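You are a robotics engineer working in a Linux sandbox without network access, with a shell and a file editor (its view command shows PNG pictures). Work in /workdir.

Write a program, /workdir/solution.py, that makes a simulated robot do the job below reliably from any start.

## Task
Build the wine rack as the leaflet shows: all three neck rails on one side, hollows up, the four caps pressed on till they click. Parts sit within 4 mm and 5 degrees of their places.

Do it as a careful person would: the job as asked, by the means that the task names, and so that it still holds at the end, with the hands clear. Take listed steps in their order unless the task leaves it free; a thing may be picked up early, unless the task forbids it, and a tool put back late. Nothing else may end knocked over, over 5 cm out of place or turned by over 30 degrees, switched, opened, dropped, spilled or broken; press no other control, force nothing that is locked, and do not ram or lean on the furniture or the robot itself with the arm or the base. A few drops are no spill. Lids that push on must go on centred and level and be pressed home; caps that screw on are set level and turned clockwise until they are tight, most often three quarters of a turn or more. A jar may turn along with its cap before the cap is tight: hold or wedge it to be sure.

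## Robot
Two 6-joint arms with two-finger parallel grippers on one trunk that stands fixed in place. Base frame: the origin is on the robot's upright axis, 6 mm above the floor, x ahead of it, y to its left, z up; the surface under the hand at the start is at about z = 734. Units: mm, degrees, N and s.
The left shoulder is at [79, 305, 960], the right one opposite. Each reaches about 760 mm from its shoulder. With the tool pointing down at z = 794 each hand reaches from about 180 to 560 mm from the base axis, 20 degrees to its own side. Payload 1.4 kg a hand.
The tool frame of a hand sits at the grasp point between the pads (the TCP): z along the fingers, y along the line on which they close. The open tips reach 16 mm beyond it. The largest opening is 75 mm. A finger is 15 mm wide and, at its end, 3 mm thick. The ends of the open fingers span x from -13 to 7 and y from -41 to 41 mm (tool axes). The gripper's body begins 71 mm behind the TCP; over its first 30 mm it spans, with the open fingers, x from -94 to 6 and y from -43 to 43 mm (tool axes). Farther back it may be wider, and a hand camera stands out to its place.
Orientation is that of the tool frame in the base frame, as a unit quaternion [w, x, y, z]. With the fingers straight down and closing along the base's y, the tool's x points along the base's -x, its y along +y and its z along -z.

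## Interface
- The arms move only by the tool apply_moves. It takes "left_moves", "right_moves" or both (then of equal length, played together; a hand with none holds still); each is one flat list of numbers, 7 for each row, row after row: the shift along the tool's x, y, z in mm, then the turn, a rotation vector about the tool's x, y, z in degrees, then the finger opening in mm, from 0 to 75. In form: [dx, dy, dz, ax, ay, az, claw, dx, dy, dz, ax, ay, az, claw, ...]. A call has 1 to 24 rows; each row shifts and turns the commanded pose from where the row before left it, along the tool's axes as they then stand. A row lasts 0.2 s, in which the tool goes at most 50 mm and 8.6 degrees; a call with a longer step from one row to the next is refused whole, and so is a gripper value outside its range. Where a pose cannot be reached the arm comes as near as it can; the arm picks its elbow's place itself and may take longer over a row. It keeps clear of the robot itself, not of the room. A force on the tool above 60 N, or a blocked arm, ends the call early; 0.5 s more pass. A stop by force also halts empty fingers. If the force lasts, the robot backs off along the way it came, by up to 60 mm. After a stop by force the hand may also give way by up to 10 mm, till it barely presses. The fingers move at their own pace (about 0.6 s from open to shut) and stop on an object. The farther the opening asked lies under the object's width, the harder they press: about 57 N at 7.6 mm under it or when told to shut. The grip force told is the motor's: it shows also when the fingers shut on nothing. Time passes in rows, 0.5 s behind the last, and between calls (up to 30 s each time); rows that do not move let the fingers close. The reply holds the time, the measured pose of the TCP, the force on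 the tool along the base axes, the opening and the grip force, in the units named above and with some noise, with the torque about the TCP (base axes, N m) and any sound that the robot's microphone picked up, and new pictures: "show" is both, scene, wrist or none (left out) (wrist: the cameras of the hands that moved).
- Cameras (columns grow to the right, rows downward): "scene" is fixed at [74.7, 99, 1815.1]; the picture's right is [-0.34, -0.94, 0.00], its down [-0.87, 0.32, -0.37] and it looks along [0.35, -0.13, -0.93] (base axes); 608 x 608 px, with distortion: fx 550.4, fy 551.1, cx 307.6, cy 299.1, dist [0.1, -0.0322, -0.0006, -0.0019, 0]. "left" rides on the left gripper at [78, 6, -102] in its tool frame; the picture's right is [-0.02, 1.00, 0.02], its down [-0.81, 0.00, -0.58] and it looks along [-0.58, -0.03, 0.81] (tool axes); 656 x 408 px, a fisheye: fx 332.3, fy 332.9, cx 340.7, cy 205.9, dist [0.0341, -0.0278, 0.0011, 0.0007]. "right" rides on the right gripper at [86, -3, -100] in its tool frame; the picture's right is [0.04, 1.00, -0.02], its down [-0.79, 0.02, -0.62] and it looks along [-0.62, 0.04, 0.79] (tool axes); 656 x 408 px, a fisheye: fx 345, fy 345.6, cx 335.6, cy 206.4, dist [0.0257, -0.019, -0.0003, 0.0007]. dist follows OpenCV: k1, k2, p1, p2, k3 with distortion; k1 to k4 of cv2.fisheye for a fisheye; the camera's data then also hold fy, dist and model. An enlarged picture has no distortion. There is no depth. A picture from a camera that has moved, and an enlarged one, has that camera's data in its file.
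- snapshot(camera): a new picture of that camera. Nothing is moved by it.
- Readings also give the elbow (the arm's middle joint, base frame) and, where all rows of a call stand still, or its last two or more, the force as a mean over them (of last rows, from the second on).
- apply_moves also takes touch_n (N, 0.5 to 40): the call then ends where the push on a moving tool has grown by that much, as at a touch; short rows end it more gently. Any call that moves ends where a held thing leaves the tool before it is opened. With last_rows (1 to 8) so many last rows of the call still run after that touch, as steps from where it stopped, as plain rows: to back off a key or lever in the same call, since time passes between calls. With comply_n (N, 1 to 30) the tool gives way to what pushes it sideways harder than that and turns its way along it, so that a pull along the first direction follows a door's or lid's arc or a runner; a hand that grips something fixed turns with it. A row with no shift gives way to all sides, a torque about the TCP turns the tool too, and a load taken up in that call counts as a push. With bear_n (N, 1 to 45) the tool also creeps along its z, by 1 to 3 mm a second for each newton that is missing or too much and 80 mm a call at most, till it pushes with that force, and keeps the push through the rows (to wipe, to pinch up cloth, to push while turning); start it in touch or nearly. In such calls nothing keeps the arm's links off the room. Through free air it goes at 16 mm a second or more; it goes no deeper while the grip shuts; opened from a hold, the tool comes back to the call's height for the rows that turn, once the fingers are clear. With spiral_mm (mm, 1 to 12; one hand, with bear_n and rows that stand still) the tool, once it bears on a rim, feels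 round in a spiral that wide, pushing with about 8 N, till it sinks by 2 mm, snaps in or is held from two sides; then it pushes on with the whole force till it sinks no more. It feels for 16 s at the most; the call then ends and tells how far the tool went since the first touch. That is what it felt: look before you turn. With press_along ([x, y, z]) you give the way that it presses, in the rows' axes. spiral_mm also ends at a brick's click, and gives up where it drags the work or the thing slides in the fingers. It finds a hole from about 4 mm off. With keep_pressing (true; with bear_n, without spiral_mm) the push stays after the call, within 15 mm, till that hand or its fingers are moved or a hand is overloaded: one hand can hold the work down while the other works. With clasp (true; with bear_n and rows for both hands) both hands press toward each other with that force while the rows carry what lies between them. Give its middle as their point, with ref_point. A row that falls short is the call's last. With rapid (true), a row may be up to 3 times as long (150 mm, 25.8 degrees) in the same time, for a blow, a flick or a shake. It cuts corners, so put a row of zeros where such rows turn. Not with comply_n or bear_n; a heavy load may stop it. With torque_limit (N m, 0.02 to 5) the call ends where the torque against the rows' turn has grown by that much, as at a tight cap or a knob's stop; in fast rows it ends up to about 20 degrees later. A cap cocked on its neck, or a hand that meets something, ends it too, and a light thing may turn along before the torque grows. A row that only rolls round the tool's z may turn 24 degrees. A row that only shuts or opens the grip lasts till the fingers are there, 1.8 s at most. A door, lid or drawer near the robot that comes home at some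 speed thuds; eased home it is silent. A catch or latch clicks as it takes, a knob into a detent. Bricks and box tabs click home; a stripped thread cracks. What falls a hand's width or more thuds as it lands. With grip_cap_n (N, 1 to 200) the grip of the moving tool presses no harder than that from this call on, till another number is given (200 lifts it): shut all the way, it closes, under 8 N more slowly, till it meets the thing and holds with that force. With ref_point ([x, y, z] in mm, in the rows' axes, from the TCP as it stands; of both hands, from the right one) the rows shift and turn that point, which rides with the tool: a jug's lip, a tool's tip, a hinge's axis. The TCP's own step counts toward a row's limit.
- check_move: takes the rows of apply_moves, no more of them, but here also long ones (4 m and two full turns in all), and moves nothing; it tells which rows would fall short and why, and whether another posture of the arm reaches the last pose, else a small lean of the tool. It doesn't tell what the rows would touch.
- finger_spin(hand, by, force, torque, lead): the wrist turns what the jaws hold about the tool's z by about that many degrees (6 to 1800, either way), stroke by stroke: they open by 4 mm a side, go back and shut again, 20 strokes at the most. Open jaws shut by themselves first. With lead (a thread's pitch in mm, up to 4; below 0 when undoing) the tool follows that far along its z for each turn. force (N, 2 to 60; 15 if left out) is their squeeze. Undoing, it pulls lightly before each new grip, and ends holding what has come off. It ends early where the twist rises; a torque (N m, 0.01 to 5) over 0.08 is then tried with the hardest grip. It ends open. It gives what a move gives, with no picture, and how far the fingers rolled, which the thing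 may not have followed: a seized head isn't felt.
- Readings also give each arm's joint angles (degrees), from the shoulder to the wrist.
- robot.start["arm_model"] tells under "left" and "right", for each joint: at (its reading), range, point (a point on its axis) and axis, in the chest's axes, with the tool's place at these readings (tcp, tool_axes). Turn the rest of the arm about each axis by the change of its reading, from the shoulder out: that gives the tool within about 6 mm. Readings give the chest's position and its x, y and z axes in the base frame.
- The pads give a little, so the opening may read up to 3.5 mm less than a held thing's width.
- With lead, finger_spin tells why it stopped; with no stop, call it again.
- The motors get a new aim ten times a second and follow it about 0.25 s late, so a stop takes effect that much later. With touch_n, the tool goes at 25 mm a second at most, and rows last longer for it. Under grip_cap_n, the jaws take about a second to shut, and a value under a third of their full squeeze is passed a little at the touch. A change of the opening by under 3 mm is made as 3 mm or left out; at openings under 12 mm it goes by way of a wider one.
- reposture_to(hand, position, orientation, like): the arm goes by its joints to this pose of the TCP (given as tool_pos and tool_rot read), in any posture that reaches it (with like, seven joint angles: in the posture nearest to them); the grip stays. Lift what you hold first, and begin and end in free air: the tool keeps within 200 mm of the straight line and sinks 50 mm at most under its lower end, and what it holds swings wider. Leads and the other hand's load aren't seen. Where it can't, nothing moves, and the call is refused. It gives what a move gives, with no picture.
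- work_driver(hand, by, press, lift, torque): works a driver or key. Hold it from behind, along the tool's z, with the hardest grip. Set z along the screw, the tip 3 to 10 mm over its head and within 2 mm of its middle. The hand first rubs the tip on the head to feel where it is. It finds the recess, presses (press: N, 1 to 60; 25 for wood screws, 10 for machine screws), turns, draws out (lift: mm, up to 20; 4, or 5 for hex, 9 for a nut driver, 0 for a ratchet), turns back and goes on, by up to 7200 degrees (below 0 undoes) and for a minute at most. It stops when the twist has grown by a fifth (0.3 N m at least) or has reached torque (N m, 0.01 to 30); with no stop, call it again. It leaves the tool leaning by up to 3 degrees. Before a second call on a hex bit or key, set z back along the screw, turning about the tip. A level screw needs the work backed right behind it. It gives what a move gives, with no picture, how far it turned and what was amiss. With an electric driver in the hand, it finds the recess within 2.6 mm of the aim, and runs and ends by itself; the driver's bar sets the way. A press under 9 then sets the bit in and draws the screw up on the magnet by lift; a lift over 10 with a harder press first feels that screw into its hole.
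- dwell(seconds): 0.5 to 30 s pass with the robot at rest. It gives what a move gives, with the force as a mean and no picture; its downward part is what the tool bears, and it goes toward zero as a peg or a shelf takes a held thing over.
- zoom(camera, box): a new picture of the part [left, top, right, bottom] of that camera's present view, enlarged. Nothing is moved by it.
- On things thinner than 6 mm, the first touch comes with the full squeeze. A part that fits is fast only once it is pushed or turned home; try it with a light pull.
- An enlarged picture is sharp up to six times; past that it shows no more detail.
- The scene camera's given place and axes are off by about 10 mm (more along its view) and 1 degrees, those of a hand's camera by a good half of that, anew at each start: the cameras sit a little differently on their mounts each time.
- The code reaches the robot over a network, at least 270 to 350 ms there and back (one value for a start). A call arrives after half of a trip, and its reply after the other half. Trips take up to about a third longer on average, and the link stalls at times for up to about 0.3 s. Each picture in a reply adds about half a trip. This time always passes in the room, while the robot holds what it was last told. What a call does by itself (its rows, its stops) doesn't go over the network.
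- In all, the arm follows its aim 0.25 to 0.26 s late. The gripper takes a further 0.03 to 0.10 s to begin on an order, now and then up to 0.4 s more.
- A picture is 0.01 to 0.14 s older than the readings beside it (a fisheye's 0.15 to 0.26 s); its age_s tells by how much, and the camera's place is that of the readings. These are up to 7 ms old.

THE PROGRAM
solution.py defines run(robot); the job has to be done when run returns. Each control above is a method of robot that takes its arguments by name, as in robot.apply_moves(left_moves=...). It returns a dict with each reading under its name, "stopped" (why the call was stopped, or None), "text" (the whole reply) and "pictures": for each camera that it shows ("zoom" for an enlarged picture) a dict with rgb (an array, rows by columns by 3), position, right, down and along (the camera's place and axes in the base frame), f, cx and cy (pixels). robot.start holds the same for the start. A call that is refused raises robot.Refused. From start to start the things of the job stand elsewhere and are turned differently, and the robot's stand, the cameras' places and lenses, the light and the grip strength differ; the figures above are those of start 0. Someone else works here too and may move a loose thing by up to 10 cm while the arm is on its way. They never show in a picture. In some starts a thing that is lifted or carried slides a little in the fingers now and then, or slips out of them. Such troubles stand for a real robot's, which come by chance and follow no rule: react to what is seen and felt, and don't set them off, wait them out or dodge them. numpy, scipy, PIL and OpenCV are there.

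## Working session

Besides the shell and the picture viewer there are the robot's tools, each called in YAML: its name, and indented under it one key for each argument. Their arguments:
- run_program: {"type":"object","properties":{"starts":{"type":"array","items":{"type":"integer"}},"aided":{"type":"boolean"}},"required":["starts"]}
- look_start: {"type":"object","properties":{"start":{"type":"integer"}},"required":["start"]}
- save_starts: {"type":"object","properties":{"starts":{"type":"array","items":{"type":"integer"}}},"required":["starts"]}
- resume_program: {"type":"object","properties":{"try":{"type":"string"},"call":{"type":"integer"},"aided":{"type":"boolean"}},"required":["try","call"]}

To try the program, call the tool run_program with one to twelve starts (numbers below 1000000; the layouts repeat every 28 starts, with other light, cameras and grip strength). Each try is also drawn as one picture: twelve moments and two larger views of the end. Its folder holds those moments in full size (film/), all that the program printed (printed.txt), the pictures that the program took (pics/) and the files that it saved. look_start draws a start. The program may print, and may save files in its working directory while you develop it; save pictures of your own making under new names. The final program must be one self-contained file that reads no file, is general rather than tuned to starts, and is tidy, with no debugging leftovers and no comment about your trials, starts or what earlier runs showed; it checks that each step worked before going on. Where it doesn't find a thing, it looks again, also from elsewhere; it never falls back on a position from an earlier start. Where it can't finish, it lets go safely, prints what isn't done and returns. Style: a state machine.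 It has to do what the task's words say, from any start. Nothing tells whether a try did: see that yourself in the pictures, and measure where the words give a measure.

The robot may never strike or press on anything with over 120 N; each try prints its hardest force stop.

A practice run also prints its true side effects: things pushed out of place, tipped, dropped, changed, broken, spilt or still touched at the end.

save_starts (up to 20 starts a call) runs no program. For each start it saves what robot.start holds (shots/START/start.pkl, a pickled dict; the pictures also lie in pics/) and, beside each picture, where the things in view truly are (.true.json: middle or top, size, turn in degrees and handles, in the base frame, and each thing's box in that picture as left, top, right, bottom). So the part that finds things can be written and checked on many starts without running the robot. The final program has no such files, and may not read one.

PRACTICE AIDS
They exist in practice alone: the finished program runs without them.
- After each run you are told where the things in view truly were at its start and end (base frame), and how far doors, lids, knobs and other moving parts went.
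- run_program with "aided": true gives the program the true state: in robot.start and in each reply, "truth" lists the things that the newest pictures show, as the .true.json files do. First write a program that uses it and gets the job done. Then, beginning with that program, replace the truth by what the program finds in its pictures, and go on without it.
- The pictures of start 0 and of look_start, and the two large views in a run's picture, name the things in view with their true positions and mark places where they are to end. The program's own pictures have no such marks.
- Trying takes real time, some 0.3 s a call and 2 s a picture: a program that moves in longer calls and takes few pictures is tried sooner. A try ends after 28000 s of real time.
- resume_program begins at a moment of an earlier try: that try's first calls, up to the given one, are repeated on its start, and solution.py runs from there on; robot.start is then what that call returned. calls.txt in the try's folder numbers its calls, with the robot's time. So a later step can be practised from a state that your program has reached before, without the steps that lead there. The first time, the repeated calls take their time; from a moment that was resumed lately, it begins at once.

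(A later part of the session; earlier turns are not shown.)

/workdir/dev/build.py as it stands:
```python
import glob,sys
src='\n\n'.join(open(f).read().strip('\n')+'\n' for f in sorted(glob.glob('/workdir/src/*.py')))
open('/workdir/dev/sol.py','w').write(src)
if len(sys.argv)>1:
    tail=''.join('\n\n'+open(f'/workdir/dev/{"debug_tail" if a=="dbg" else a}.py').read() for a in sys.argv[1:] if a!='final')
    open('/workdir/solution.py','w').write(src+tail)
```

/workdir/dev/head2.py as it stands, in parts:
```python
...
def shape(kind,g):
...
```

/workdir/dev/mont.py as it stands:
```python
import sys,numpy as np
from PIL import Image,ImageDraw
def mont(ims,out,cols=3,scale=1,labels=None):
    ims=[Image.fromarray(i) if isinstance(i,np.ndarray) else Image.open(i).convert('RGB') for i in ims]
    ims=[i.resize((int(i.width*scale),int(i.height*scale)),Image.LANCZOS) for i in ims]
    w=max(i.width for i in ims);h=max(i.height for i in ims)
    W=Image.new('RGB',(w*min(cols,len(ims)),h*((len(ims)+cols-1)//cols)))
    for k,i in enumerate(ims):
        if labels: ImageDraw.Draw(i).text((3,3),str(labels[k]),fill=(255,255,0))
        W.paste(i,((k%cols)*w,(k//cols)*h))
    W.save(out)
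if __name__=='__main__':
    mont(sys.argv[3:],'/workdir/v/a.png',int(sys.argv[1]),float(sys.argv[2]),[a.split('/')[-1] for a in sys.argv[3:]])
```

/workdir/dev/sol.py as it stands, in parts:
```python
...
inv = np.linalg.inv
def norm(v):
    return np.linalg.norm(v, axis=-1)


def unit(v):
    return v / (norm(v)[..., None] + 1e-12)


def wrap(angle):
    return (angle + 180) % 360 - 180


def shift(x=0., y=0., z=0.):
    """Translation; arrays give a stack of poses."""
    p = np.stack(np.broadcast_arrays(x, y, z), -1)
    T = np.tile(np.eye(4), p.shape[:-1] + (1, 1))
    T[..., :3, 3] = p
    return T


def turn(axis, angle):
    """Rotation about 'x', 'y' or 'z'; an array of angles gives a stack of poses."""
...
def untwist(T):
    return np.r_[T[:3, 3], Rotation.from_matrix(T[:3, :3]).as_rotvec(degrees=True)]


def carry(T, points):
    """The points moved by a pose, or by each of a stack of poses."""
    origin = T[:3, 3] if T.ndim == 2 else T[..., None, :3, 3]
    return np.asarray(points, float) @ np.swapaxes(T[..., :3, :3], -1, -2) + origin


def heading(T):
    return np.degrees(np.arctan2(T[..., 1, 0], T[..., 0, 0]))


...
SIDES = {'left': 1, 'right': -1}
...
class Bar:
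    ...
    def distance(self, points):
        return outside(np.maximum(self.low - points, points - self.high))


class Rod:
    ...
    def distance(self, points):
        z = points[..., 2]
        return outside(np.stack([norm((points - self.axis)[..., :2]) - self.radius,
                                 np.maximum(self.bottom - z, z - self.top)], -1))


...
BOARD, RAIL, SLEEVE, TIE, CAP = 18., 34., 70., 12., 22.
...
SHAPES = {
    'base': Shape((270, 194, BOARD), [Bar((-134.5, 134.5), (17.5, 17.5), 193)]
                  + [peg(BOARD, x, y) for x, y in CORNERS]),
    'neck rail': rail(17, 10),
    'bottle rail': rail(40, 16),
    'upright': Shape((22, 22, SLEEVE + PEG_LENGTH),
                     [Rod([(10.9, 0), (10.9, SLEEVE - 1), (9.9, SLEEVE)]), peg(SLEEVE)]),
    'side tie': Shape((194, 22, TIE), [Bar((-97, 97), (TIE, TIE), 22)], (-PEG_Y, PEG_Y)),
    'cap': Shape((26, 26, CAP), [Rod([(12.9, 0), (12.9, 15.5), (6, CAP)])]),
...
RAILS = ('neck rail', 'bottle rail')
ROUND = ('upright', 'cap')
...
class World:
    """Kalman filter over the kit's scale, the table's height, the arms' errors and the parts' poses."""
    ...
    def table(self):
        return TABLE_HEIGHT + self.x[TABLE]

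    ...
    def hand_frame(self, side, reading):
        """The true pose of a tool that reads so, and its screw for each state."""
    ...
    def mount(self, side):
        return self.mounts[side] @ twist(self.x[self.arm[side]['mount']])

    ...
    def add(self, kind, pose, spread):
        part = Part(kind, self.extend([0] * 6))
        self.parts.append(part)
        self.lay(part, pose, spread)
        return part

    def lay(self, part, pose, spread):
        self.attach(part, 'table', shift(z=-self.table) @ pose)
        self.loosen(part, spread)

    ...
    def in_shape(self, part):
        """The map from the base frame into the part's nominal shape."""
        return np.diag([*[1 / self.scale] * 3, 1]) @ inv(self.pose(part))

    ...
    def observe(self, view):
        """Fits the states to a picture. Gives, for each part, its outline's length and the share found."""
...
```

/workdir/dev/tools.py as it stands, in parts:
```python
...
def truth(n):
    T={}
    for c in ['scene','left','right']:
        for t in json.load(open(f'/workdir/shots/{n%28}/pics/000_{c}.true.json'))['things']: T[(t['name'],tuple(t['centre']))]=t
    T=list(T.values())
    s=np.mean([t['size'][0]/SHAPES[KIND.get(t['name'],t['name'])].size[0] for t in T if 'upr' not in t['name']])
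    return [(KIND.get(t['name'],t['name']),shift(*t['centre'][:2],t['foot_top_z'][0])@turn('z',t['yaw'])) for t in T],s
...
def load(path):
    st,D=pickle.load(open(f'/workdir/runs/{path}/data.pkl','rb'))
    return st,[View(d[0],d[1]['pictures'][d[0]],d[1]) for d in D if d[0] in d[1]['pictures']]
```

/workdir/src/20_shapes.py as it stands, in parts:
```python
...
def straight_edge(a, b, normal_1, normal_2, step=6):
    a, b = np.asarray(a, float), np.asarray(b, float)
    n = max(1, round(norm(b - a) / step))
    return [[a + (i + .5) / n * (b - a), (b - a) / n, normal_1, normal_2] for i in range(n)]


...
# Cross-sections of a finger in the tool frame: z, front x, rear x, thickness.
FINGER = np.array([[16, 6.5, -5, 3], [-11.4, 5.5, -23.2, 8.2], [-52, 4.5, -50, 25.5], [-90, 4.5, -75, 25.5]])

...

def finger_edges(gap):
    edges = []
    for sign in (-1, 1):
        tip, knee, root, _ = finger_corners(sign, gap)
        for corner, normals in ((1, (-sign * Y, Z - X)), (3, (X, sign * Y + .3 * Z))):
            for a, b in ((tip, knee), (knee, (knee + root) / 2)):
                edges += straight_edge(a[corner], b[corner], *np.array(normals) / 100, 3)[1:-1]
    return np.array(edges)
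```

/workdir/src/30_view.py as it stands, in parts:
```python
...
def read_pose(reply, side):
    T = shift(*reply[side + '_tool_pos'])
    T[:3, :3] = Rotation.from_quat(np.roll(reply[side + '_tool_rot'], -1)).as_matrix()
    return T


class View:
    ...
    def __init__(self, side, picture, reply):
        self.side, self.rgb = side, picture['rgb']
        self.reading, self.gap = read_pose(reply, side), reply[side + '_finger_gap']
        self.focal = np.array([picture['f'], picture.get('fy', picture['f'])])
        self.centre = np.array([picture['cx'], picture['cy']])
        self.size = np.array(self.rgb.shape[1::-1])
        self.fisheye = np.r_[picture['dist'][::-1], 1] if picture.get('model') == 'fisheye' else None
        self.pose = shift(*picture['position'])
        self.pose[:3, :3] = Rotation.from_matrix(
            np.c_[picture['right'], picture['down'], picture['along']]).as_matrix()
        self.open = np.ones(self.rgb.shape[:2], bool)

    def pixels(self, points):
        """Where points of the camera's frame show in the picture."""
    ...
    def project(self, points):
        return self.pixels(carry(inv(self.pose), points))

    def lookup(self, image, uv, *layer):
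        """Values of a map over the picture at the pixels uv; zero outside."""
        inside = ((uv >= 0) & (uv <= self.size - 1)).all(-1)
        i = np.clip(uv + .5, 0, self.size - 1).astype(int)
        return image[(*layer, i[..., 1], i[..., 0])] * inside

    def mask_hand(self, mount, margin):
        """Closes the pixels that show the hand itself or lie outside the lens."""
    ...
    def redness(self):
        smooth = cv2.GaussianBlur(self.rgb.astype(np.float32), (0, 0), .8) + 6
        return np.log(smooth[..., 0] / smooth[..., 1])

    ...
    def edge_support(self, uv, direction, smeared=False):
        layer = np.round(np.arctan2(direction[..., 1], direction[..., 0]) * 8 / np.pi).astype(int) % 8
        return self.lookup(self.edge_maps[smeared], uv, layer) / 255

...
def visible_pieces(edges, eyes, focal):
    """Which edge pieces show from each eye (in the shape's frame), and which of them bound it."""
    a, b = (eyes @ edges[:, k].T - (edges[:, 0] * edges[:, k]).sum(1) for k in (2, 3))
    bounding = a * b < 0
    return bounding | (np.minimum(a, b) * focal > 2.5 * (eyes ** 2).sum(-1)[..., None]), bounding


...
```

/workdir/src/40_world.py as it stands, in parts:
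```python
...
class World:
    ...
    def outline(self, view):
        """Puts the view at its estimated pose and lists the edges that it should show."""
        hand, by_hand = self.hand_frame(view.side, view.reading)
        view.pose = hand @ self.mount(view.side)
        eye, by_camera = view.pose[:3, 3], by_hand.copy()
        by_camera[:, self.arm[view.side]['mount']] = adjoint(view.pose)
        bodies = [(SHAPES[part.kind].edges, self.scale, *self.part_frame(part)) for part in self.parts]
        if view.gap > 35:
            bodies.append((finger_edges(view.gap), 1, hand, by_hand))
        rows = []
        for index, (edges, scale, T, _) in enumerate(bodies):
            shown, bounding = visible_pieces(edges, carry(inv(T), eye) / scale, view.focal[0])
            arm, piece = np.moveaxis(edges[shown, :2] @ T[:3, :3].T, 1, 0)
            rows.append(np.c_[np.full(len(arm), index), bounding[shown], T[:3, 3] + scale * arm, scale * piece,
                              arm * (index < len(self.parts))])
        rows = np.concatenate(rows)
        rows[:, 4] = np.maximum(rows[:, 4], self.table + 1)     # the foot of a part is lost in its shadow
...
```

```bash
cd /workdir && python - <<'E'
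import re
p='src/20_shapes.py';s=open(p).read()
i=s.index('def finger_edges')
s=s[:i]+'''def finger_edges(gap):
    """The edges that bound the fingers as their own camera sees them."""
    lines = np.array([[(5.6, 2.39, 16), (5.72, 7.67, -13.8)], [(5.72, 7.67, -13.8), (5.9, 19.35, -42)],
                      [(-2.9, -.71, 16), (-55.2, 2.47, -42)]]) + gap / 2 * Y
    return np.concatenate([straight_edge(a, b, X, -X, 3)[1:-1] for a, b in np.r_[lines, lines * (1, -1, 1)]])
'''
s=s.replace("FINGER = np.array([[16, 6.5, -5, 3], [-11.4, 5.5, -23.2, 8.2], [-52, 4.5, -50, 25.5], [-90, 4.5, -75, 25.5]])","FINGER = np.array([[16, 6, -5, 3], [-13.8, 6, -27, 8], [-52, 6, -56, 24], [-90, 6, -80, 26]])")
open(p,'w').write(s)
p='src/40_world.py';s=open(p).read()
s=s.replace("""        if view.gap > 35:
            bodies""","""        if not bodies:
            bodies""")
s=s.replace('''lists the edges that it should show."""''','''lists the edges that it should show.

        While no part is known these are the fingers' edges, which tell where the camera sits.
        """''')
open(p,'w').write(s)
E
cd dev && python build.py && cat > t9.py <<'E'
from tools import *
for n in range(28):
    P,s=truth(n);b=[T for k,T in P if k=='base'][0]
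    U=np.array([T[:3,3] for k,T in P if k=='upright']);R=np.array([[*T[:2,3],heading(T)%180] for k,T in P if 'rail' in k])
    print(n,round(s,3),'base',b[:3,3].round(),round(heading(b)%180),'U dz',round((U[:,2].mean()-b[2,3])/s,1),U[:,:2].min(0).round(),U[:,:2].max(0).round(),'R',R.min(0).round(),R.max(0).round(),[T[:2,3].round() for k,T in P if 'tie' in k])
E
python t9.py
```

```text
0 0.939 base [449. -85. 734.] 171 U dz 7.5 [ 288. -384.] [ 400. -239.] R [327. 126.  66.] [595. 303.  79.] [array([ 201., -264.])]
1 0.973 base [611.   2. 746.] 12 U dz 8.2 [ 353. -338.] [ 457. -178.] R [216. 199.  89.] [544. 456. 162.] [array([ 220., -184.])]
2 0.985 base [447.  75. 746.] 176 U dz 8.1 [ 348. -299.] [ 459. -148.] R [346. 322.  73.] [612. 482.  88.] [array([ 264., -216.])]
3 0.954 base [399.  99. 732.] 86 U dz 8.4 [ 449. -285.] [ 568. -103.] R [231. 395.  85.] [540. 461.  94.] [array([ 335., -190.])]
4 1.012 base [421. 178. 734.] 176 U dz 7.9 [ 439. -243.] [546. -35.] R [314. 441.  77.] [656. 555.  90.] [array([357.,  25.])]
5 1.053 base [404.  93. 749.] 83 U dz 7.6 [ 427. -298.] [506. -90.] R [238. 389.  72.] [555. 458.  92.] [array([ 200., -206.])]
6 0.923 base [470.  -3. 745.] 169 U dz 7.6 [ 490. -364.] [ 605. -217.] R [301. 263.  82.] [626. 353.  91.] [array([ 275., -207.])]
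7 1.011 base [518. -16. 740.] 81 U dz 7.9 [ 405. -384.] [ 516. -223.] R [406. 116.  56.] [724. 323.  89.] [array([ 294., -155.])]
8 1.042 base [465.  35. 738.] 72 U dz 7.7 [ 398. -375.] [ 478. -175.] R [398. 302.  70.] [705. 382.  77.] [array([ 283., -165.])]
9 1.023 base [427.  83. 740.] 157 U dz 7.8 [ 407. -348.] [ 485. -146.] R [373. 314.  75.] [655. 376.  87.] [array([ 562., -328.])]
10 1.004 base [387.  30. 733.] 74 U dz 8.0 [ 333. -347.] [ 401. -182.] R [317. 283.  67.] [583. 394.  77.] [array([218.,  63.])]
11 0.969 base [433. 196. 750.] 22 U dz 7.2 [ 507. -182.] [606. -13.] R [200. 453.  81.] [539. 533.  99.] [array([291., -89.])]
12 0.965 base [431.  64. 733.] 172 U dz 8.3 [ 467. -287.] [ 557. -123.] R [257. 346.  84.] [538. 406. 106.] [array([ 361., -236.])]
13 0.931 base [514.  47. 736.] 76 U dz 8.6 [ 427. -335.] [ 525. -164.] R [430. 292.  76.] [690. 388.  87.] [array([ 298., -320.])]
14 0.989 base [398. 307. 742.] 86 U dz 8.1 [ 419. -123.] [567.  61.] R [155. 552.  91.] [453. 629. 100.] [array([223.,  47.])]
15 1.042 base [427.  40. 734.] 83 U dz 7.7 [ 463. -354.] [ 543. -150.] R [286. 377.  81.] [604. 406. 101.] [array([ 349., -217.])]
16 1.004 base [371. 195. 749.] 174 U dz 8.0 [ 339. -224.] [419. -62.] R [242. 445.  78.] [556. 516.  96.] [array([ 178., -109.])]
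17 0.954 base [396. 225. 737.] 88 U dz 8.4 [ 407. -162.] [488.  33.] R [199. 464.  90.] [506. 545. 104.] [array([ 291., -136.])]
18 0.996 base [430. 109. 732.] 92 U dz 8.0 [ 475. -280.] [ 558. -105.] R [278. 345.  68.] [609. 435.  85.] [array([ 253., -180.])]
19 1.024 base [340. 229. 743.] 101 U dz 7.8 [ 392. -142.] [485.  54.] R [174. 266.  93.] [458. 571. 113.] [array([250., -57.])]
20 0.927 base [436. 154. 733.] 103 U dz 8.6 [ 408. -240.] [458. -60.] R [252. 438.  74.] [548. 496.  94.] [array([ 270., -131.])]
21 0.946 base [342. 223. 742.] 0 U dz 8.5 [ 401. -116.] [485.  21.] R [180. 535.  97.] [461. 609. 111.] [array([ 267., -175.])]
22 0.938 base [474.  76. 735.] 178 U dz 7.5 [ 444. -292.] [ 518. -116.] R [294. 236.  69.] [649. 417.  93.] [array([ 252., -356.])]
23 1.081 base [531.  77. 735.] 92 U dz 7.4 [ 559. -314.] [ 636. -119.] R [245. 303.  89.] [545. 444. 100.] [array([ 350., -259.])]
24 1.031 base [483.  60. 731.] 110 U dz 7.8 [ 495. -321.] [ 582. -118.] R [318.  81.  75.] [645. 453.  98.] [array([ 344., -277.])]
25 1.038 base [478.  85. 739.] 3 U dz 8.7 [ 438. -292.] [ 517. -129.] R [330. 335.  75.] [631. 447.  84.] [array([273.,  66.])]
26 1.07 base [427. 146. 731.] 108 U dz 7.5 [ 445. -244.] [589. -43.] R [164. 364. 101.] [456. 560. 111.] [array([256., -88.])]
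27 0.951 base [450. 179. 749.] 118 U dz 8.4 [ 456. -182.] [566.   0.] R [226. 374.  89.] [525. 514. 109.] [array([262., -29.])]
```

```bash
cd /workdir && cat > src/50_find.py <<'E'
# ---------------------------------------------------------------- finding the parts

CELL = 3.
MAP = np.stack(np.meshgrid(np.arange(90, 900, CELL), np.arange(-660, 860, CELL), indexing='ij'), -1)
ON_TABLE = np.array([1, 1, 0, 0, 0, .5])    # how a thing that lies on the table can be off
HOLDER_HEIGHT = 8.


def mark_bare_table(views):
    """Tells each of one camera's views its bare table, which is the least red large area in them."""
    counts, bins = np.histogram(np.concatenate([view.redness[view.open] for view in views]), 150, (-1.2, .3))
    counts = ndimage.gaussian_filter1d(counts.astype(float), 3)
    peaks = (counts == ndimage.maximum_filter1d(counts, 15)) & (counts > .15 * counts.max())
    return bins[np.argmax(peaks)] + .13


def cover_map(views, z):
    """For each cell of the map at the height z: 0 if bare table shows there, 1 if never, NaN if unseen."""
    points = np.dstack([MAP, np.full(MAP.shape[:2], z)]).astype(np.float32)
    shown = np.max([view.lookup(view.open * (1 + view.bare.astype(np.uint8)), view.project(points))
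                    for view in views], 0)
    return np.array([np.nan, 1, 0], np.float32)[shown]


def box_mean(image, length, width, yaw):
    """The mean of a map over a turned rectangle round each cell."""
    n = int(np.hypot(length, width) / 2 / CELL)
    offsets = CELL * np.stack(np.mgrid[-n:n + 1, -n:n + 1], -1) @ turn('z', yaw)[:2, :2]
    kernel = (np.abs(offsets) <= (length / 2, width / 2)).all(-1).astype(np.float32)
    return cv2.filter2D(image, -1, kernel / kernel.sum())


def footprints(cover, size, yaws, rim):
    """For each yaw and cell: the cover inside a rectangle of this size, and in a band round it."""
    inner, tight, wide = (np.array([box_mean(cover, *(size + extra), yaw) for yaw in yaws])
                          for extra in (-rim, rim, 3 * rim))
    share = np.prod(size + rim) / np.prod(size + 3 * rim)
    return inner, (wide - share * tight) / (1 - share)


def edge_score(kind, poses, scale, views, pieces, smeared):
    """For each pose of a part: how much of its outline lies on edges of the pictures."""
    edges = SHAPES[kind].edges
    found = expected = 0
    for view in views:
        in_camera = inv(view.pose) @ poses
        eyes = -(in_camera[:, None, :3, 3] @ in_camera[:, :3, :3])[:, 0] / scale
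        shown, bounding = visible_pieces(edges, eyes, view.focal[0])
        sums = np.cumsum(shown * (.5 + .5 * bounding) * norm(edges[:, 1]))
        ends = sums[len(edges) - 1::len(edges)]
        lengths = np.diff(ends, prepend=0)
        picks = np.searchsorted(sums, ends[:, None] - lengths[:, None] * (np.arange(pieces) + .5) / pieces)
        middle, step = (edges[:, k][picks % len(edges)] * scale for k in (0, 1))
        uv = view.pixels(carry(in_camera, middle))
        direction = view.pixels(carry(in_camera, middle + unit(step))) - uv
        weight = view.lookup(view.open, uv) * norm(direction) / pieces
        found += (weight * view.edge_support(uv, direction, smeared)).sum(1)
        expected += weight.sum(1)
    return found / (expected + .1)


def climb(world, kind, pose, views):
    """Nudges a pose on the table to where its outline fits best. Gives the score and the pose."""
    for width in (2, 1.2, .7, .35):
        x, y, yaw = np.c_[np.zeros(3), width * world.random.normal(size=(3, 40))]
        tries = shift(*pose[:2, 3]) @ shift(x, y) @ turn('z', yaw / 2) @ shift(*-pose[:2, 3]) @ pose
        score = edge_score(kind, tries, world.scale, views, 100, width > 1.5)
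        pose = tries[score.argmax()]
    return score.max(), pose


def best_apart(poses, score, count, distance):
    """The best poses, none of them near a better one."""
    chosen = []
    while len(chosen) < count and len(poses):
        chosen.append(poses[score.argmax()])
        far = norm((poses - chosen[-1])[:, :3] @ (100, 0, 0, 1)) > distance
        poses, score = poses[far], score[far]
    return chosen


def base_guesses(world, view):
    """Poses of large rectangles in one picture that have bare table round them, with scores."""
    yaws = np.arange(0, 180, 6)
    cover = np.nan_to_num(cover_map([view], world.table + BOARD), nan=.55)
    inside, around = footprints(cover, SHAPES['base'].size[:2] * world.scale, yaws, 24)
    score = (2 * inside - around - 1)[:, ::2, ::2]
    k, i, j = np.unravel_index(np.argsort(-score, axis=None)[:1500], score.shape)
    poses = shift(*MAP[2 * i, 2 * j].T, world.table) @ turn('z', yaws[k])
    score = score[k, i, j] + edge_score('base', poses, world.scale, [view], 80, True)
    return score.max(), poses[score.argmax()]
E
python - <<'E'
p='/workdir/src/30_view.py';s=open(p).read()
s=s.replace("""        self.open = np.ones(self.rgb.shape[:2], bool)
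""","""        self.open = np.ones(self.rgb.shape[:2], bool)
        self.bare = None
""")
open(p,'w').write(s)
E
cd dev && python build.py && cat > t11.py <<'E'
from tools import *
import glob,copy
ims=[]
for p in sorted(glob.glob('/workdir/runs/008*')):
    n=int(p.split('start')[1]);st,V=load(p.split('/')[-1]);P,s=truth(n);B=[T for k,T in P if k=='base'][0]
    t=time.time()
    w=World({h:read_pose(st,h) for h in SIDES})
    for side in SIDES:
        W=[v for v in V if v.side==side and v.gap>70]
        v=copy.copy(W[0]);v.rgb=np.mean([u.rgb for u in W],0);w.observe(v)
        W=[v for v in V if v.side==side]
        for v in W: v.mask_hand(w.mount(side),1.5);v.pose=w.hand_frame(side,v.reading)[0]@w.mount(side)
        thr=mark_bare_table(W)
        for v in W: v.bare=ndimage.binary_erosion(v.redness<thr)
    G=[base_guesses(w,v) for v in V]
    print(n,round(time.time()-t,1),' '.join(f"{sc:.2f}:{norm(T[:2,3]-B[:2,3]):.0f}/{wrap(2*(heading(T)-heading(B)))/2:.0f}" for sc,T in G))
E
python t11.py
```

```text
0 8.9 1.22:13/-3 0.86:482/87 1.17:14/3 1.18:20/3 0.80:353/81 0.88:17/-3 0.73:465/87 1.27:9/3 0.69:591/-87 1.21:5/3 1.07:9/3 1.01:15/3 1.31:15/3 0.97:9/3
1 8.5 1.20:16/0 0.68:377/0 1.41:12/0 1.42:12/0 0.72:314/-6 1.44:17/0 0.62:311/84 1.13:35/0 0.69:632/-12 1.31:30/0 1.20:33/0 0.74:439/78 1.25:34/0 0.70:577/78
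12 8.8 1.56:25/2 0.77:393/-70 1.51:21/2 1.36:21/2 1.21:12/2 1.45:17/2 1.13:21/2 1.31:29/-4 0.63:653/14 0.73:26/2 1.45:16/-4 1.02:8/-4 1.14:2/-4 0.58:409/-76
14 8.6 1.25:17/-2 1.17:11/-2 1.36:16/-2 0.96:323/22 1.54:21/-2 0.74:422/28 1.33:16/-2 0.76:311/-38 0.51:685/-80 0.68:341/22 1.01:45/-2 1.28:33/-2 0.60:489/10 0.71:707/-80
17 8.2 1.09:9/2 0.94:366/-82 1.00:7/2 0.89:375/-76 1.21:9/2 0.72:373/8 1.11:9/2 0.60:333/-82 0.64:817/-82 0.51:709/-82 1.30:22/2 1.22:47/2 0.73:405/-70 0.73:708/-76
19 8.6 1.13:9/1 0.91:391/85 0.80:421/-11 0.84:360/-11 1.07:4/1 0.72:315/7 1.05:2/1 0.74:402/-17 0.57:724/85 0.77:287/1 0.83:35/-5 0.92:26/-5 0.62:285/1 0.71:292/1
2 8.9 1.42:17/4 0.74:357/88 1.42:15/-2 1.29:17/4 1.10:15/4 1.45:9/4 1.00:15/4 1.10:34/4 0.64:639/-2 0.82:383/76 1.31:17/4 1.02:28/4 0.98:23/4 0.73:484/-86
23 8.6 1.19:56/-2 0.81:285/4 1.20:48/-2 1.30:41/-2 0.87:53/-2 1.30:41/-2 0.81:354/-2 1.06:11/-2 0.61:677/-80 1.00:6/-2 0.99:10/4 0.69:326/4 1.11:11/-2 0.67:311/-8
26 8.9 1.05:11/0 0.91:350/-12 1.09:17/0 0.87:329/-12 1.14:7/0 0.93:26/6 1.05:2/0 1.11:26/0 0.59:695/84 0.64:140/12 1.21:9/0 1.04:8/0 0.74:317/-12 0.57:127/6
7 9.2 1.18:15/-3 0.59:351/-87 1.21:8/-3 1.07:26/-3 0.75:339/-87 0.98:34/-3 0.64:388/87 1.16:4/-3 0.75:646/-81 1.17:4/-3 1.25:4/3 0.58:616/15 1.29:8/3 0.75:365/87
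```

```bash
cd /workdir && python - <<'E'
p='/workdir/src/50_find.py';s=open(p).read()
s=s.replace('''def mark_bare_table(views):
    """Tells each of one camera's views its bare table, which is the least red large area in them."""''','''def table_redness(views):
    """The redness under which one camera shows the table, its least red large area."""''')
s=s.replace('def base_guesses','def guess_base').replace("Poses of large rectangles in one picture that have bare table round them, with scores.","The large rectangle with bare table round it that is most like the base: score and pose.")
s+='''

def search(world, kinds, views, cover, count, lift=0.):
    """Places on the covered cells where a part of one of these kinds shows best: (score, kind, pose)."""
    yaws = np.arange(0, 180, 180 if kinds[0] in ROUND else 3)
    inside, around = footprints(cover, SHAPES[kinds[0]].size[:2] * world.scale, yaws, 8)
    k, i, j = np.nonzero((inside > .88) & ((around < .9) | (lift > 0)))
    poses = shift(*MAP[i, j].T, world.table + lift) @ turn('z', yaws[k])
    print(kinds,len(poses))
    if not len(poses):
        return []
    score = np.concatenate([edge_score(kinds[0], poses[n:n + 2000], world.scale, views, 24, True)
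                            for n in range(0, len(poses), 2000)])
    found = [max(((*climb(world, kind, pose, views), kind) for kind in kinds), key=lambda fit: fit[0])
             for pose in best_apart(poses, score, 2 * count + 3, 12)]
    return sorted(found, key=lambda fit: -fit[0])
'''
open(p,'w').write(s)
E
cd dev && python build.py && cat > t11.py <<'E'
from tools import *
import glob,copy
ims=[]
for p in sorted(glob.glob('/workdir/runs/008*'))[int(sys.argv[1])::2]:
    n=int(p.split('start')[1]);st,V=load(p.split('/')[-1]);P,s=truth(n);B=[T for k,T in P if k=='base'][0]
    t=time.time()
    w=World({h:read_pose(st,h) for h in SIDES})
    for side in SIDES:
        W=[v for v in V if v.side==side and v.gap>70]
        v=copy.copy(W[0]);v.rgb=np.mean([u.rgb for u in W],0);w.observe(v)
        W=[v for v in V if v.side==side]
        for v in W: v.mask_hand(w.mount(side),1.5);v.pose=w.hand_frame(side,v.reading)[0]@w.mount(side)
        thr=table_redness(W)
        for v in W: v.bare=ndimage.binary_erosion(v.redness<thr)
    base=w.add('base',np.eye(4),0);order=[]
    for side in SIDES:
        G=sorted([(*guess_base(w,v),v) for v in V if v.side==side],key=lambda g:-g[0])
        w.lay(base,G[0][1],ON_TABLE*25)
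        for g in G: w.observe(g[2]);order.append(g[2])
    A=[w.observe(v)[base] for v in order]
    print(n,round(time.time()-t,1),untwist(inv(B)@w.pose(base)),round(w.scale,3),round(s,3),' '.join(f'{a[1]:.2f}' for a in A))
    c=cover_map(V,w.table+4)
    c[SHAPES['base'].solids[0].distance(carry(w.in_shape(base),np.dstack([MAP,0*c+w.table+5])))<0]=0
    for kinds,cnt,lift in((RAILS,6,0),(('side tie',),2,0),(('upright',),8,8),(('cap',),4,0)):
        F=search(w,kinds,V,np.nan_to_num(c),cnt,lift)
        print('  ',round(time.time()-t,1),' '.join(f"{sc:.2f}:{min([norm(T[:2,3]-Q[:2,3]) for kk,Q in P if kk==k] or [0]):.0f}" for sc,T,k in F))
    ims.append(np.repeat((np.nan_to_num(c,nan=.5)*255).astype(np.uint8)[::-1,::-1,None],3,2))
mont(ims,f'/workdir/v/{"ab"[int(sys.argv[1])]}.png',3,1.2)
E
python t11.py 0 > /tmp/o0 & python t11.py 1 > /tmp/o1; wait; cat /tmp/o0 /tmp/o1
```

```text
Still running in the background as job /tmp/bash_jobs.1000/3217e11871c9 (pid 2338).
```

View /workdir/v/a.png

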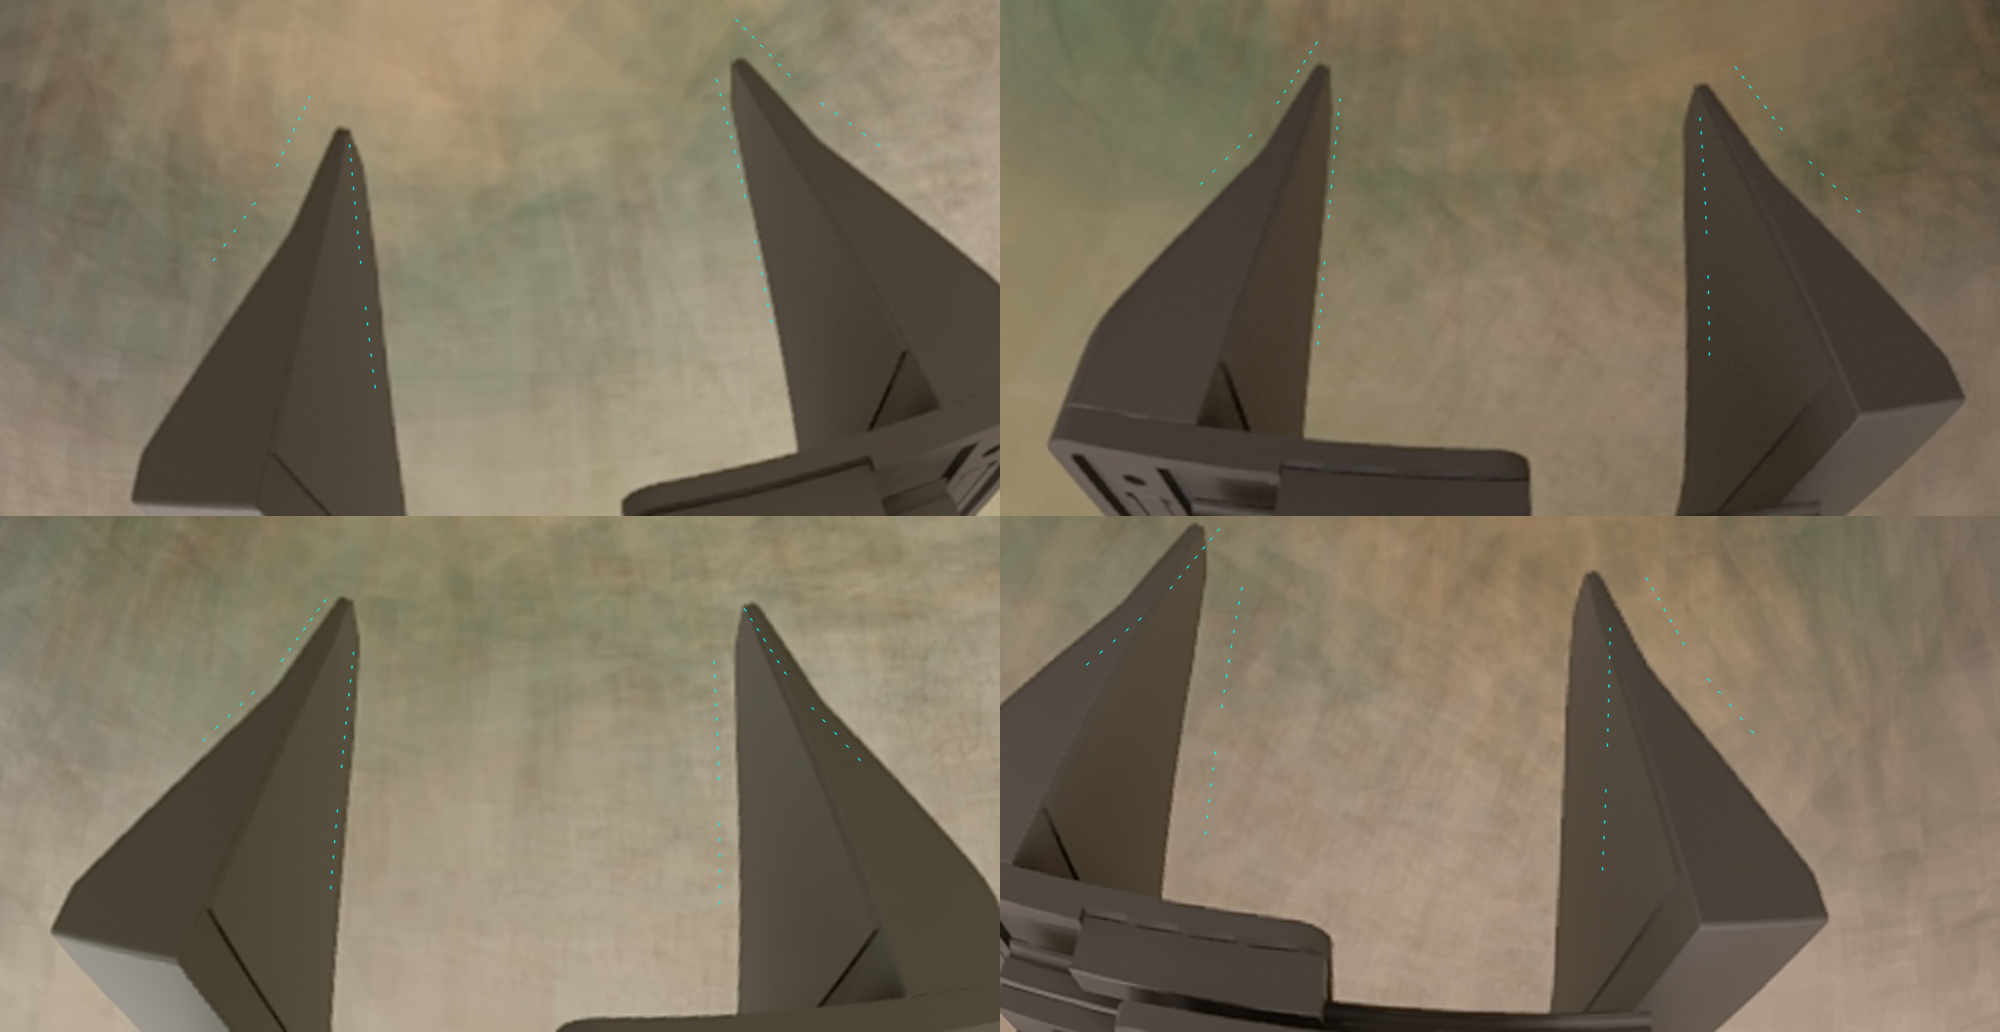

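```bash
pkill -INT -f t11.py; sleep 3; pkill -f t11.py; cat /tmp/o0 /tmp/o1; cd /workdir/dev; timeout 150 python -u t11.py 0
```

```text
1 10.5 [  3.03  12.19  -1.44   0.     0.   178.54] 0.973 0.973 0.90 0.97 0.92 0.98 0.94 0.00 0.86 0.98 1.00 0.99 0.97 1.00 0.98 0.00
('neck rail', 'bottle rail') 420759
   65.8 0.82:9 0.78:10 0.77:11 0.77:11 0.73:10 0.71:12 0.67:7 0.64:13 0.63:14 0.62:13 0.57:19 0.56:14 0.55:18 0.48:19 0.45:10
('side tie',) 504183
   119.0 0.87:75 0.83:7 0.76:77 0.74:681 0.74:691 0.69:659 0.68:16
('upright',) 65261
   131.6 0.79:8 0.71:9 0.66:12 0.66:10 0.64:13 0.64:10 0.62:11 0.62:13 0.62:11 0.35:5 0.30:21 0.30:18 0.29:16 0.26:25 0.25:720 0.25:26 0.23:689 0.21:560 0.20:734
('cap',) 13731
   133.6 0.80:0 0.73:0 0.71:0 0.65:0 0.47:0 0.44:0 0.44:0 0.41:0 0.40:0 0.37:0 0.26:0
14 9.9 [  -2.72  -10.      0.28   -0.     -0.   -179.09] 0.991 0.989 0.99 0.97 0.97 0.98 0.97 0.99 1.00 0.88 0.99 0.99 0.00 0.00 1.00 0.00
('neck rail', 'bottle rail') 357571
   53.1 0.75:14 0.74:13 0.73:13 0.71:14 0.70:14 0.70:13 0.67:13 0.60:16 0.59:13 0.55:17 0.55:15 0.54:30 0.53:16 0.50:19 0.47:56
('side tie',) 403834
   94.9 0.87:8 0.85:241 0.77:8 0.71:250 0.71:8 0.70:236 0.66:259
('upright',) 72017
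   109.0 0.69:6 0.68:8 0.66:5 0.64:7 0.60:6 0.59:6 0.57:8 0.54:7 0.47:7 0.40:6 0.39:14 0.33:8 0.32:14 0.31:12 0.29:19 0.29:28 0.27:18 0.21:609 0.20:661
('cap',) 13240
   110.9 0.74:0 0.73:0 0.73:0 0.68:0 0.41:0 0.39:0 0.35:0 0.34:0 0.31:0 0.30:0 0.27:0
19 9.5 [  1.16  -0.58   0.87   0.     0.   179.8 ] 1.026 1.024 0.97 0.84 0.96 0.96 0.97 0.97 1.00 0.96 0.92 0.86 0.63 0.86 0.87 0.00
('neck rail', 'bottle rail') 315335
   47.2 0.80:1 0.79:2 0.78:1 0.78:2 0.77:1 0.77:0 0.74:156 0.73:2 0.65:4 0.61:10 0.60:7 0.60:7 0.60:5 0.59:12 0.53:26
('side tie',) 413013
   87.0 0.83:250 0.83:2 0.75:249 0.69:686 0.67:243 0.67:12 0.67:255
('upright',) 69030
   100.1 0.70:2 0.67:3 0.66:4 0.62:3 0.62:3 0.61:4 0.60:3 0.55:3 0.48:6 0.46:5 0.39:580 0.38:550 0.36:10 0.35:593 0.33:17 0.27:21 0.23:592 0.22:572 0.18:578
('cap',) 11873
   101.8 0.79:0 0.73:0 0.71:0 0.55:0 0.45:0 0.43:0 0.37:0 0.35:0 0.32:0 0.30:0 0.26:0
23 9.1 [-17.2  -14.59   4.83   0.     0.    -1.72] 1.079 1.081 0.97 0.98 0.99 0.99 0.99 0.70 0.91 0.99 0.99 0.99 0.93 0.97 0.00 0.89
('neck rail', 'bottle rail') 440097
   60.1 0.81:26 0.79:28 0.79:24 0.75:29 0.68:26 0.67:27 0.67:29 0.65:24 0.65:32 0.65:31 0.64:32 0.64:30 0.60:22 0.58:34 0.48:33
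('side tie',) 464422
   106.8 0.88:11 0.88:67 0.85:67 0.84:66 0.71:23 0.69:4 0.66:12
('upright',) 76226
   122.6 0.72:17 0.70:19 0.70:16 0.70:21 0.66:18 0.65:18 0.59:20 0.58:21 0.57:20 0.56:19 0.50:17 0.50:19 0.49:21 0.49:24 0.39:10 0.38:10 0.35:22 0.32:29 0.28:7
('cap',) 9833
   124.4 0.78:0 0.77:0 0.72:0 0.69:0 0.39:0 0.36:0 0.36:0 0.35:0 0.33:0 0.32:0 0.29:0
7 10.3 [  -6.49   -4.07    0.31   -0.     -0.   -178.45] 1.011 1.011 0.99 0.98 0.89 0.96 1.00 0.97 0.28 0.92 0.82 0.88 0.96 0.98 0.86 0.96
('neck rail', 'bottle rail') 429692
   63.3 0.84:9 0.80:11 0.78:11 0.74:11 0.72:11 0.72:12 0.71:12 0.70:13 0.69:11 0.65:9 0.65:10 0.62:17 0.62:8 0.60:18 0.46:19
('side tie',) 463739
   111.6 0.80:146 0.72:2 0.67:158 0.64:141 0.47:401 0.45:413 0.45:473
('upright',) 69083
0 8.9 [2.7  1.88 4.22 0.   0.   0.49] 0.938 0.939 0.98 0.99 0.97 0.98 0.00 0.97 0.99 0.93 0.99 0.98 0.98 0.97 0.96 1.00
('neck rail', 'bottle rail') 433898
   58.5 0.83:4 0.81:4 0.80:4 0.79:4 0.79:4 0.77:4 0.76:5 0.67:7 0.65:5 0.64:13 0.63:9 0.62:5 0.61:6 0.60:10 0.60:9
('side tie',) 476518
   104.3 0.80:85 0.79:86 0.77:3 0.66:81 0.53:560 0.40:638 0.36:566
('upright',) 67494
   116.7 0.67:2 0.66:3 0.65:3 0.63:3 0.62:3 0.59:2 0.58:3 0.55:3 0.40:4 0.33:5 0.27:24 0.26:24 0.25:606 0.24:607 0.22:19 0.21:585 0.20:629 0.20:634 0.18:617
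('cap',) 13419
   118.6 0.75:0 0.73:0 0.65:0 0.63:0 0.39:0 0.36:0 0.34:0 0.33:0 0.33:0 0.29:0 0.28:0
12 9.1 [  -1.42    3.83   -1.     -0.     -0.   -179.15] 0.97 0.965 0.98 0.99 0.98 0.99 0.97 0.99 0.97 0.96 0.90 0.98 0.80 0.93 0.00 0.98
('neck rail', 'bottle rail') 450360
```

```bash
cd /workdir && python - <<'E'
p='/workdir/src/50_find.py';s=open(p).read()
i=s.index('def best_apart');j=s.index('def guess_base')
s=s[:i]+s[j:]
s=s[:s.index('def search')]
s+='''def table_top(cover):
    """The cells within the outline of the bare table."""
    regions, count = ndimage.label(ndimage.binary_opening(cover == 0, iterations=3))
    sizes = np.bincount(regions.ravel())
    top = np.zeros(cover.shape, np.uint8)
    cells = np.argwhere((regions > 0) & (sizes[regions] > .1 * sizes[1:].max()))
    return cv2.fillConvexPoly(top, cv2.convexHull(cells[:, ::-1].astype(np.int32)), 1) > 0


def search(world, kinds, views, cover, lift=0.):
    """Yields (score, pose, kind) for parts of these kinds on the covered cells, the clearest first."""
    size = SHAPES[kinds[0]].size[:2] * world.scale
    yaws = np.arange(0, 180, 180 if kinds[0] in ROUND else 3)
    inside, around = footprints(cover, size, yaws, 8)
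    k, i, j = np.nonzero((inside > .88) & ((around < .85) | (lift > 0)))
    some = world.random.permutation(len(k))[:20000]
    poses = shift(*MAP[i[some], j[some]].T, world.table + lift) @ turn('z', yaws[k[some]])
    print(kinds,len(k),end=' ')
    score = np.concatenate([[]] + [edge_score(kinds[0], poses[n:n + 2000], world.scale, views, 24, True)
                                   for n in range(0, len(poses), 2000)])
    while len(poses):
        fit = max(((*climb(world, kind, poses[score.argmax()], views), kind) for kind in kinds), key=lambda f: f[0])
        yield fit
        apart = (np.abs(carry(inv(fit[1]), poses[:, :3, 3])[:, :2]) > .9 * size).any(1)
        poses, score = poses[apart], score[apart]
'''
open(p,'w').write(s)
p='/workdir/dev/t11.py';s=open(p).read()
s=s.replace("    c[SHAPES['base']","    c[~table_top(c)]=np.nan\n    c[SHAPES['base']").replace("F=search(w,kinds,V,np.nan_to_num(c),cnt,lift)","F=list(itertools.islice(search(w,kinds,V,np.nan_to_num(c),lift),cnt+2))")
open(p,'w').write(s)
E
cd dev && python build.py 
timeout 400 python -u t11.py 0 > /tmp/o0 & timeout 400 python -u t11.py 1 > /tmp/o1; wait; cat /tmp/o0 /tmp/o1
```

```text
0 9.4 [2.7  1.88 4.22 0.   0.   0.49] 0.938 0.939 0.98 0.99 0.97 0.98 0.00 0.97 0.99 0.93 0.99 0.98 0.98 0.97 0.96 1.00
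('neck rail', 'bottle rail') 60018    13.7 0.81:4 0.83:4 0.77:4 0.79:4 0.80:4 0.79:4 0.30:18 0.37:177
('side tie',) 84033    16.7 0.80:85 0.41:639 0.53:560 0.40:645
('upright',) 16265    20.2 0.68:2 0.66:3 0.65:3 0.61:3 0.63:3 0.59:2 0.56:3 0.57:3 0.24:612 0.20:588
('cap',) 7118    21.3 0.73:0 0.75:0 0.64:0 0.63:0 0.39:0 0.34:0
12 9.0 [  -1.42    3.83   -1.     -0.     -0.   -179.15] 0.97 0.965 0.98 0.99 0.98 0.99 0.97 0.99 0.97 0.96 0.90 0.98 0.80 0.93 0.00 0.98
('neck rail', 'bottle rail') 72808    13.3 0.82:7 0.69:8 0.71:8 0.78:7 0.78:8 0.74:8 0.40:23 0.30:23
('side tie',) 103321    16.2 0.85:83 0.85:2 0.50:573 0.35:646
('upright',) 16974    19.7 0.68:4 0.61:5 0.60:5 0.57:4 0.52:4 0.59:5 0.54:5 0.51:5 0.33:18 0.25:634
('cap',) 7755    20.8 0.77:0 0.75:0 0.66:0 0.38:0 0.51:0 0.36:0
17 8.8 [  6.02   1.78   2.53   0.     0.   178.84] 0.95 0.954 0.98 0.97 0.96 1.00 0.99 0.98 0.99 0.88 0.86 0.85 1.00 0.92 0.00 0.82
('neck rail', 'bottle rail') 58758    13.1 0.73:12 0.70:9 0.82:8 0.69:9 0.74:10 0.33:31 0.43:63 0.29:555
('side tie',) 87235    16.2 0.86:142 0.82:7 0.70:631 0.62:682
('upright',) 14372    19.4 0.69:8 0.66:8 0.71:8 0.65:9 0.65:8 0.62:9 0.59:7 0.57:7 0.27:28 0.31:10
('cap',) 7795    20.6 0.78:0 0.72:0 0.69:0 0.68:0 0.31:0 0.35:0
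2 9.3 [  1.2   -2.57   1.25   0.     0.   179.89] 0.987 0.985 0.93 1.00 0.99 0.84 0.96 0.99 0.97 0.97 0.97 0.99 0.98 0.88 0.92 0.00
('neck rail', 'bottle rail') 57212    13.6 0.84:4 0.78:4 0.79:3 0.59:10 0.82:3 0.64:3 0.32:34 0.29:22
('side tie',) 86569    16.6 0.82:93 0.46:577 0.75:2 0.53:674
('upright',) 16301    20.0 0.69:2 0.64:2 0.63:2 0.60:2 0.55:2 0.61:2 0.56:1 0.54:2 0.19:672 0.27:506
('cap',) 7088    21.0 0.77:0 0.68:0 0.69:0 0.57:0 0.35:0 0.35:0
26 9.1 [  -5.05   -3.25    0.62   -0.     -0.   -179.44] 1.073 1.07 0.98 0.98 0.99 0.82 0.99 0.97 1.00 0.95 0.98 0.98 0.88 0.00 0.88 0.88
('neck rail', 'bottle rail') 70726    13.4 0.81:9 0.81:8 0.80:10 0.67:7 0.81:8 0.82:9 0.27:639 0.21:19
('side tie',) 115988    16.5 0.87:121 0.83:5 0.38:553 0.48:593
('upright',) 19789    20.4 0.66:5 0.65:5 0.60:4 0.65:5 0.61:5 0.56:4 0.53:5 0.51:4 0.32:19 0.28:29
('cap',) 7717    21.5 0.74:0 0.75:0 0.76:0 0.57:0 0.38:0 0.40:0
1 9.5 [  3.03  12.19  -1.44   0.     0.   178.54] 0.973 0.973 0.90 0.97 0.92 0.98 0.94 0.00 0.86 0.98 1.00 0.99 0.97 1.00 0.98 0.00
('neck rail', 'bottle rail') 81276    13.8 0.81:9 0.77:11 0.73:9 0.71:13 0.78:11 0.63:14 0.36:16 0.35:29
('side tie',) 109166    16.8 0.87:75 0.83:7 0.73:689 0.48:578
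('upright',) 15995    20.3 0.80:9 0.71:9 0.64:13 0.66:10 0.65:12 0.64:10 0.62:11 0.62:13 0.23:689 0.30:18
('cap',) 6130    21.2 0.80:0 0.73:0 0.71:0 0.65:0 0.40:0 0.42:0
14 9.0 [  -2.72  -10.      0.28   -0.     -0.   -179.09] 0.991 0.989 0.99 0.97 0.97 0.98 0.97 0.99 1.00 0.88 0.99 0.99 0.00 0.00 1.00 0.00
('neck rail', 'bottle rail') 66866    13.3 0.71:14 0.74:14 0.73:13 0.64:13 0.74:14 0.67:13 0.20:15 0.20:111
('side tie',) 113430    16.3 0.87:7 0.86:241 0.35:555 0.37:693
('upright',) 16876    19.8 0.65:5 0.64:7 0.68:8 0.69:6 0.60:6 0.58:7 0.59:6 0.53:7 0.30:19 0.22:612
('cap',) 8488    21.0 0.74:0 0.73:0 0.74:0 0.68:0 0.41:0 0.40:0
19 9.1 [  1.16  -0.58   0.87   0.     0.   179.8 ] 1.026 1.024 0.97 0.84 0.96 0.96 0.97 0.97 1.00 0.96 0.92 0.86 0.63 0.86 0.87 0.00
('neck rail', 'bottle rail') 63607    13.5 0.77:0 0.78:1 0.79:2 0.77:1 0.77:2 0.80:1 0.32:155 0.31:580
('side tie',) 115550    16.6 0.83:250 0.83:2 0.69:686 0.51:558
('upright',) 17994    20.7 0.62:3 0.66:3 0.70:2 0.61:3 0.66:4 0.55:3 0.60:3 0.62:3 0.38:575 0.23:577
('cap',) 6940    21.7 0.79:0 0.72:0 0.73:0 0.55:0 0.43:0 0.34:0
23 9.3 [-17.2  -14.59   4.83   0.     0.    -1.72] 1.079 1.081 0.97 0.98 0.99 0.99 0.99 0.70 0.91 0.99 0.99 0.99 0.93 0.97 0.00 0.89
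('neck rail', 'bottle rail') 48151    13.7 0.79:28 0.65:31 0.79:24 0.80:26 0.75:30 0.67:29 0.30:45 0.29:54
('side tie',) 93508    16.9 0.88:67 0.89:11 0.40:735 0.54:659
('upright',) 16058    20.3 0.72:17 0.69:22 0.66:18 0.70:19 0.65:18 0.59:21 0.57:20 0.58:20 0.32:8 0.35:34
('cap',) 5955    21.2 0.77:0 0.78:0 0.69:0 0.72:0 0.39:0 0.23:0
7 9.1 [  -6.49   -4.07    0.31   -0.     -0.   -178.45] 1.011 1.011 0.99 0.98 0.89 0.96 1.00 0.97 0.28 0.92 0.82 0.88 0.96 0.98 0.86 0.96
('neck rail', 'bottle rail') 56490    13.4 0.78:11 0.80:11 0.74:11 0.84:9 0.72:12 0.69:11 0.32:19 0.26:201
('side tie',) 78579    16.3 0.72:2 0.81:147 0.45:410 0.40:568
('upright',) 14111    19.4 0.65:6 0.69:5 0.64:6 0.61:7 0.57:6 0.55:8 0.53:7 0.57:7 0.20:573 0.30:24
('cap',) 5449    20.2 0.66:0 0.70:0 0.61:0 0.63:0 0.36:0 0.33:0
```

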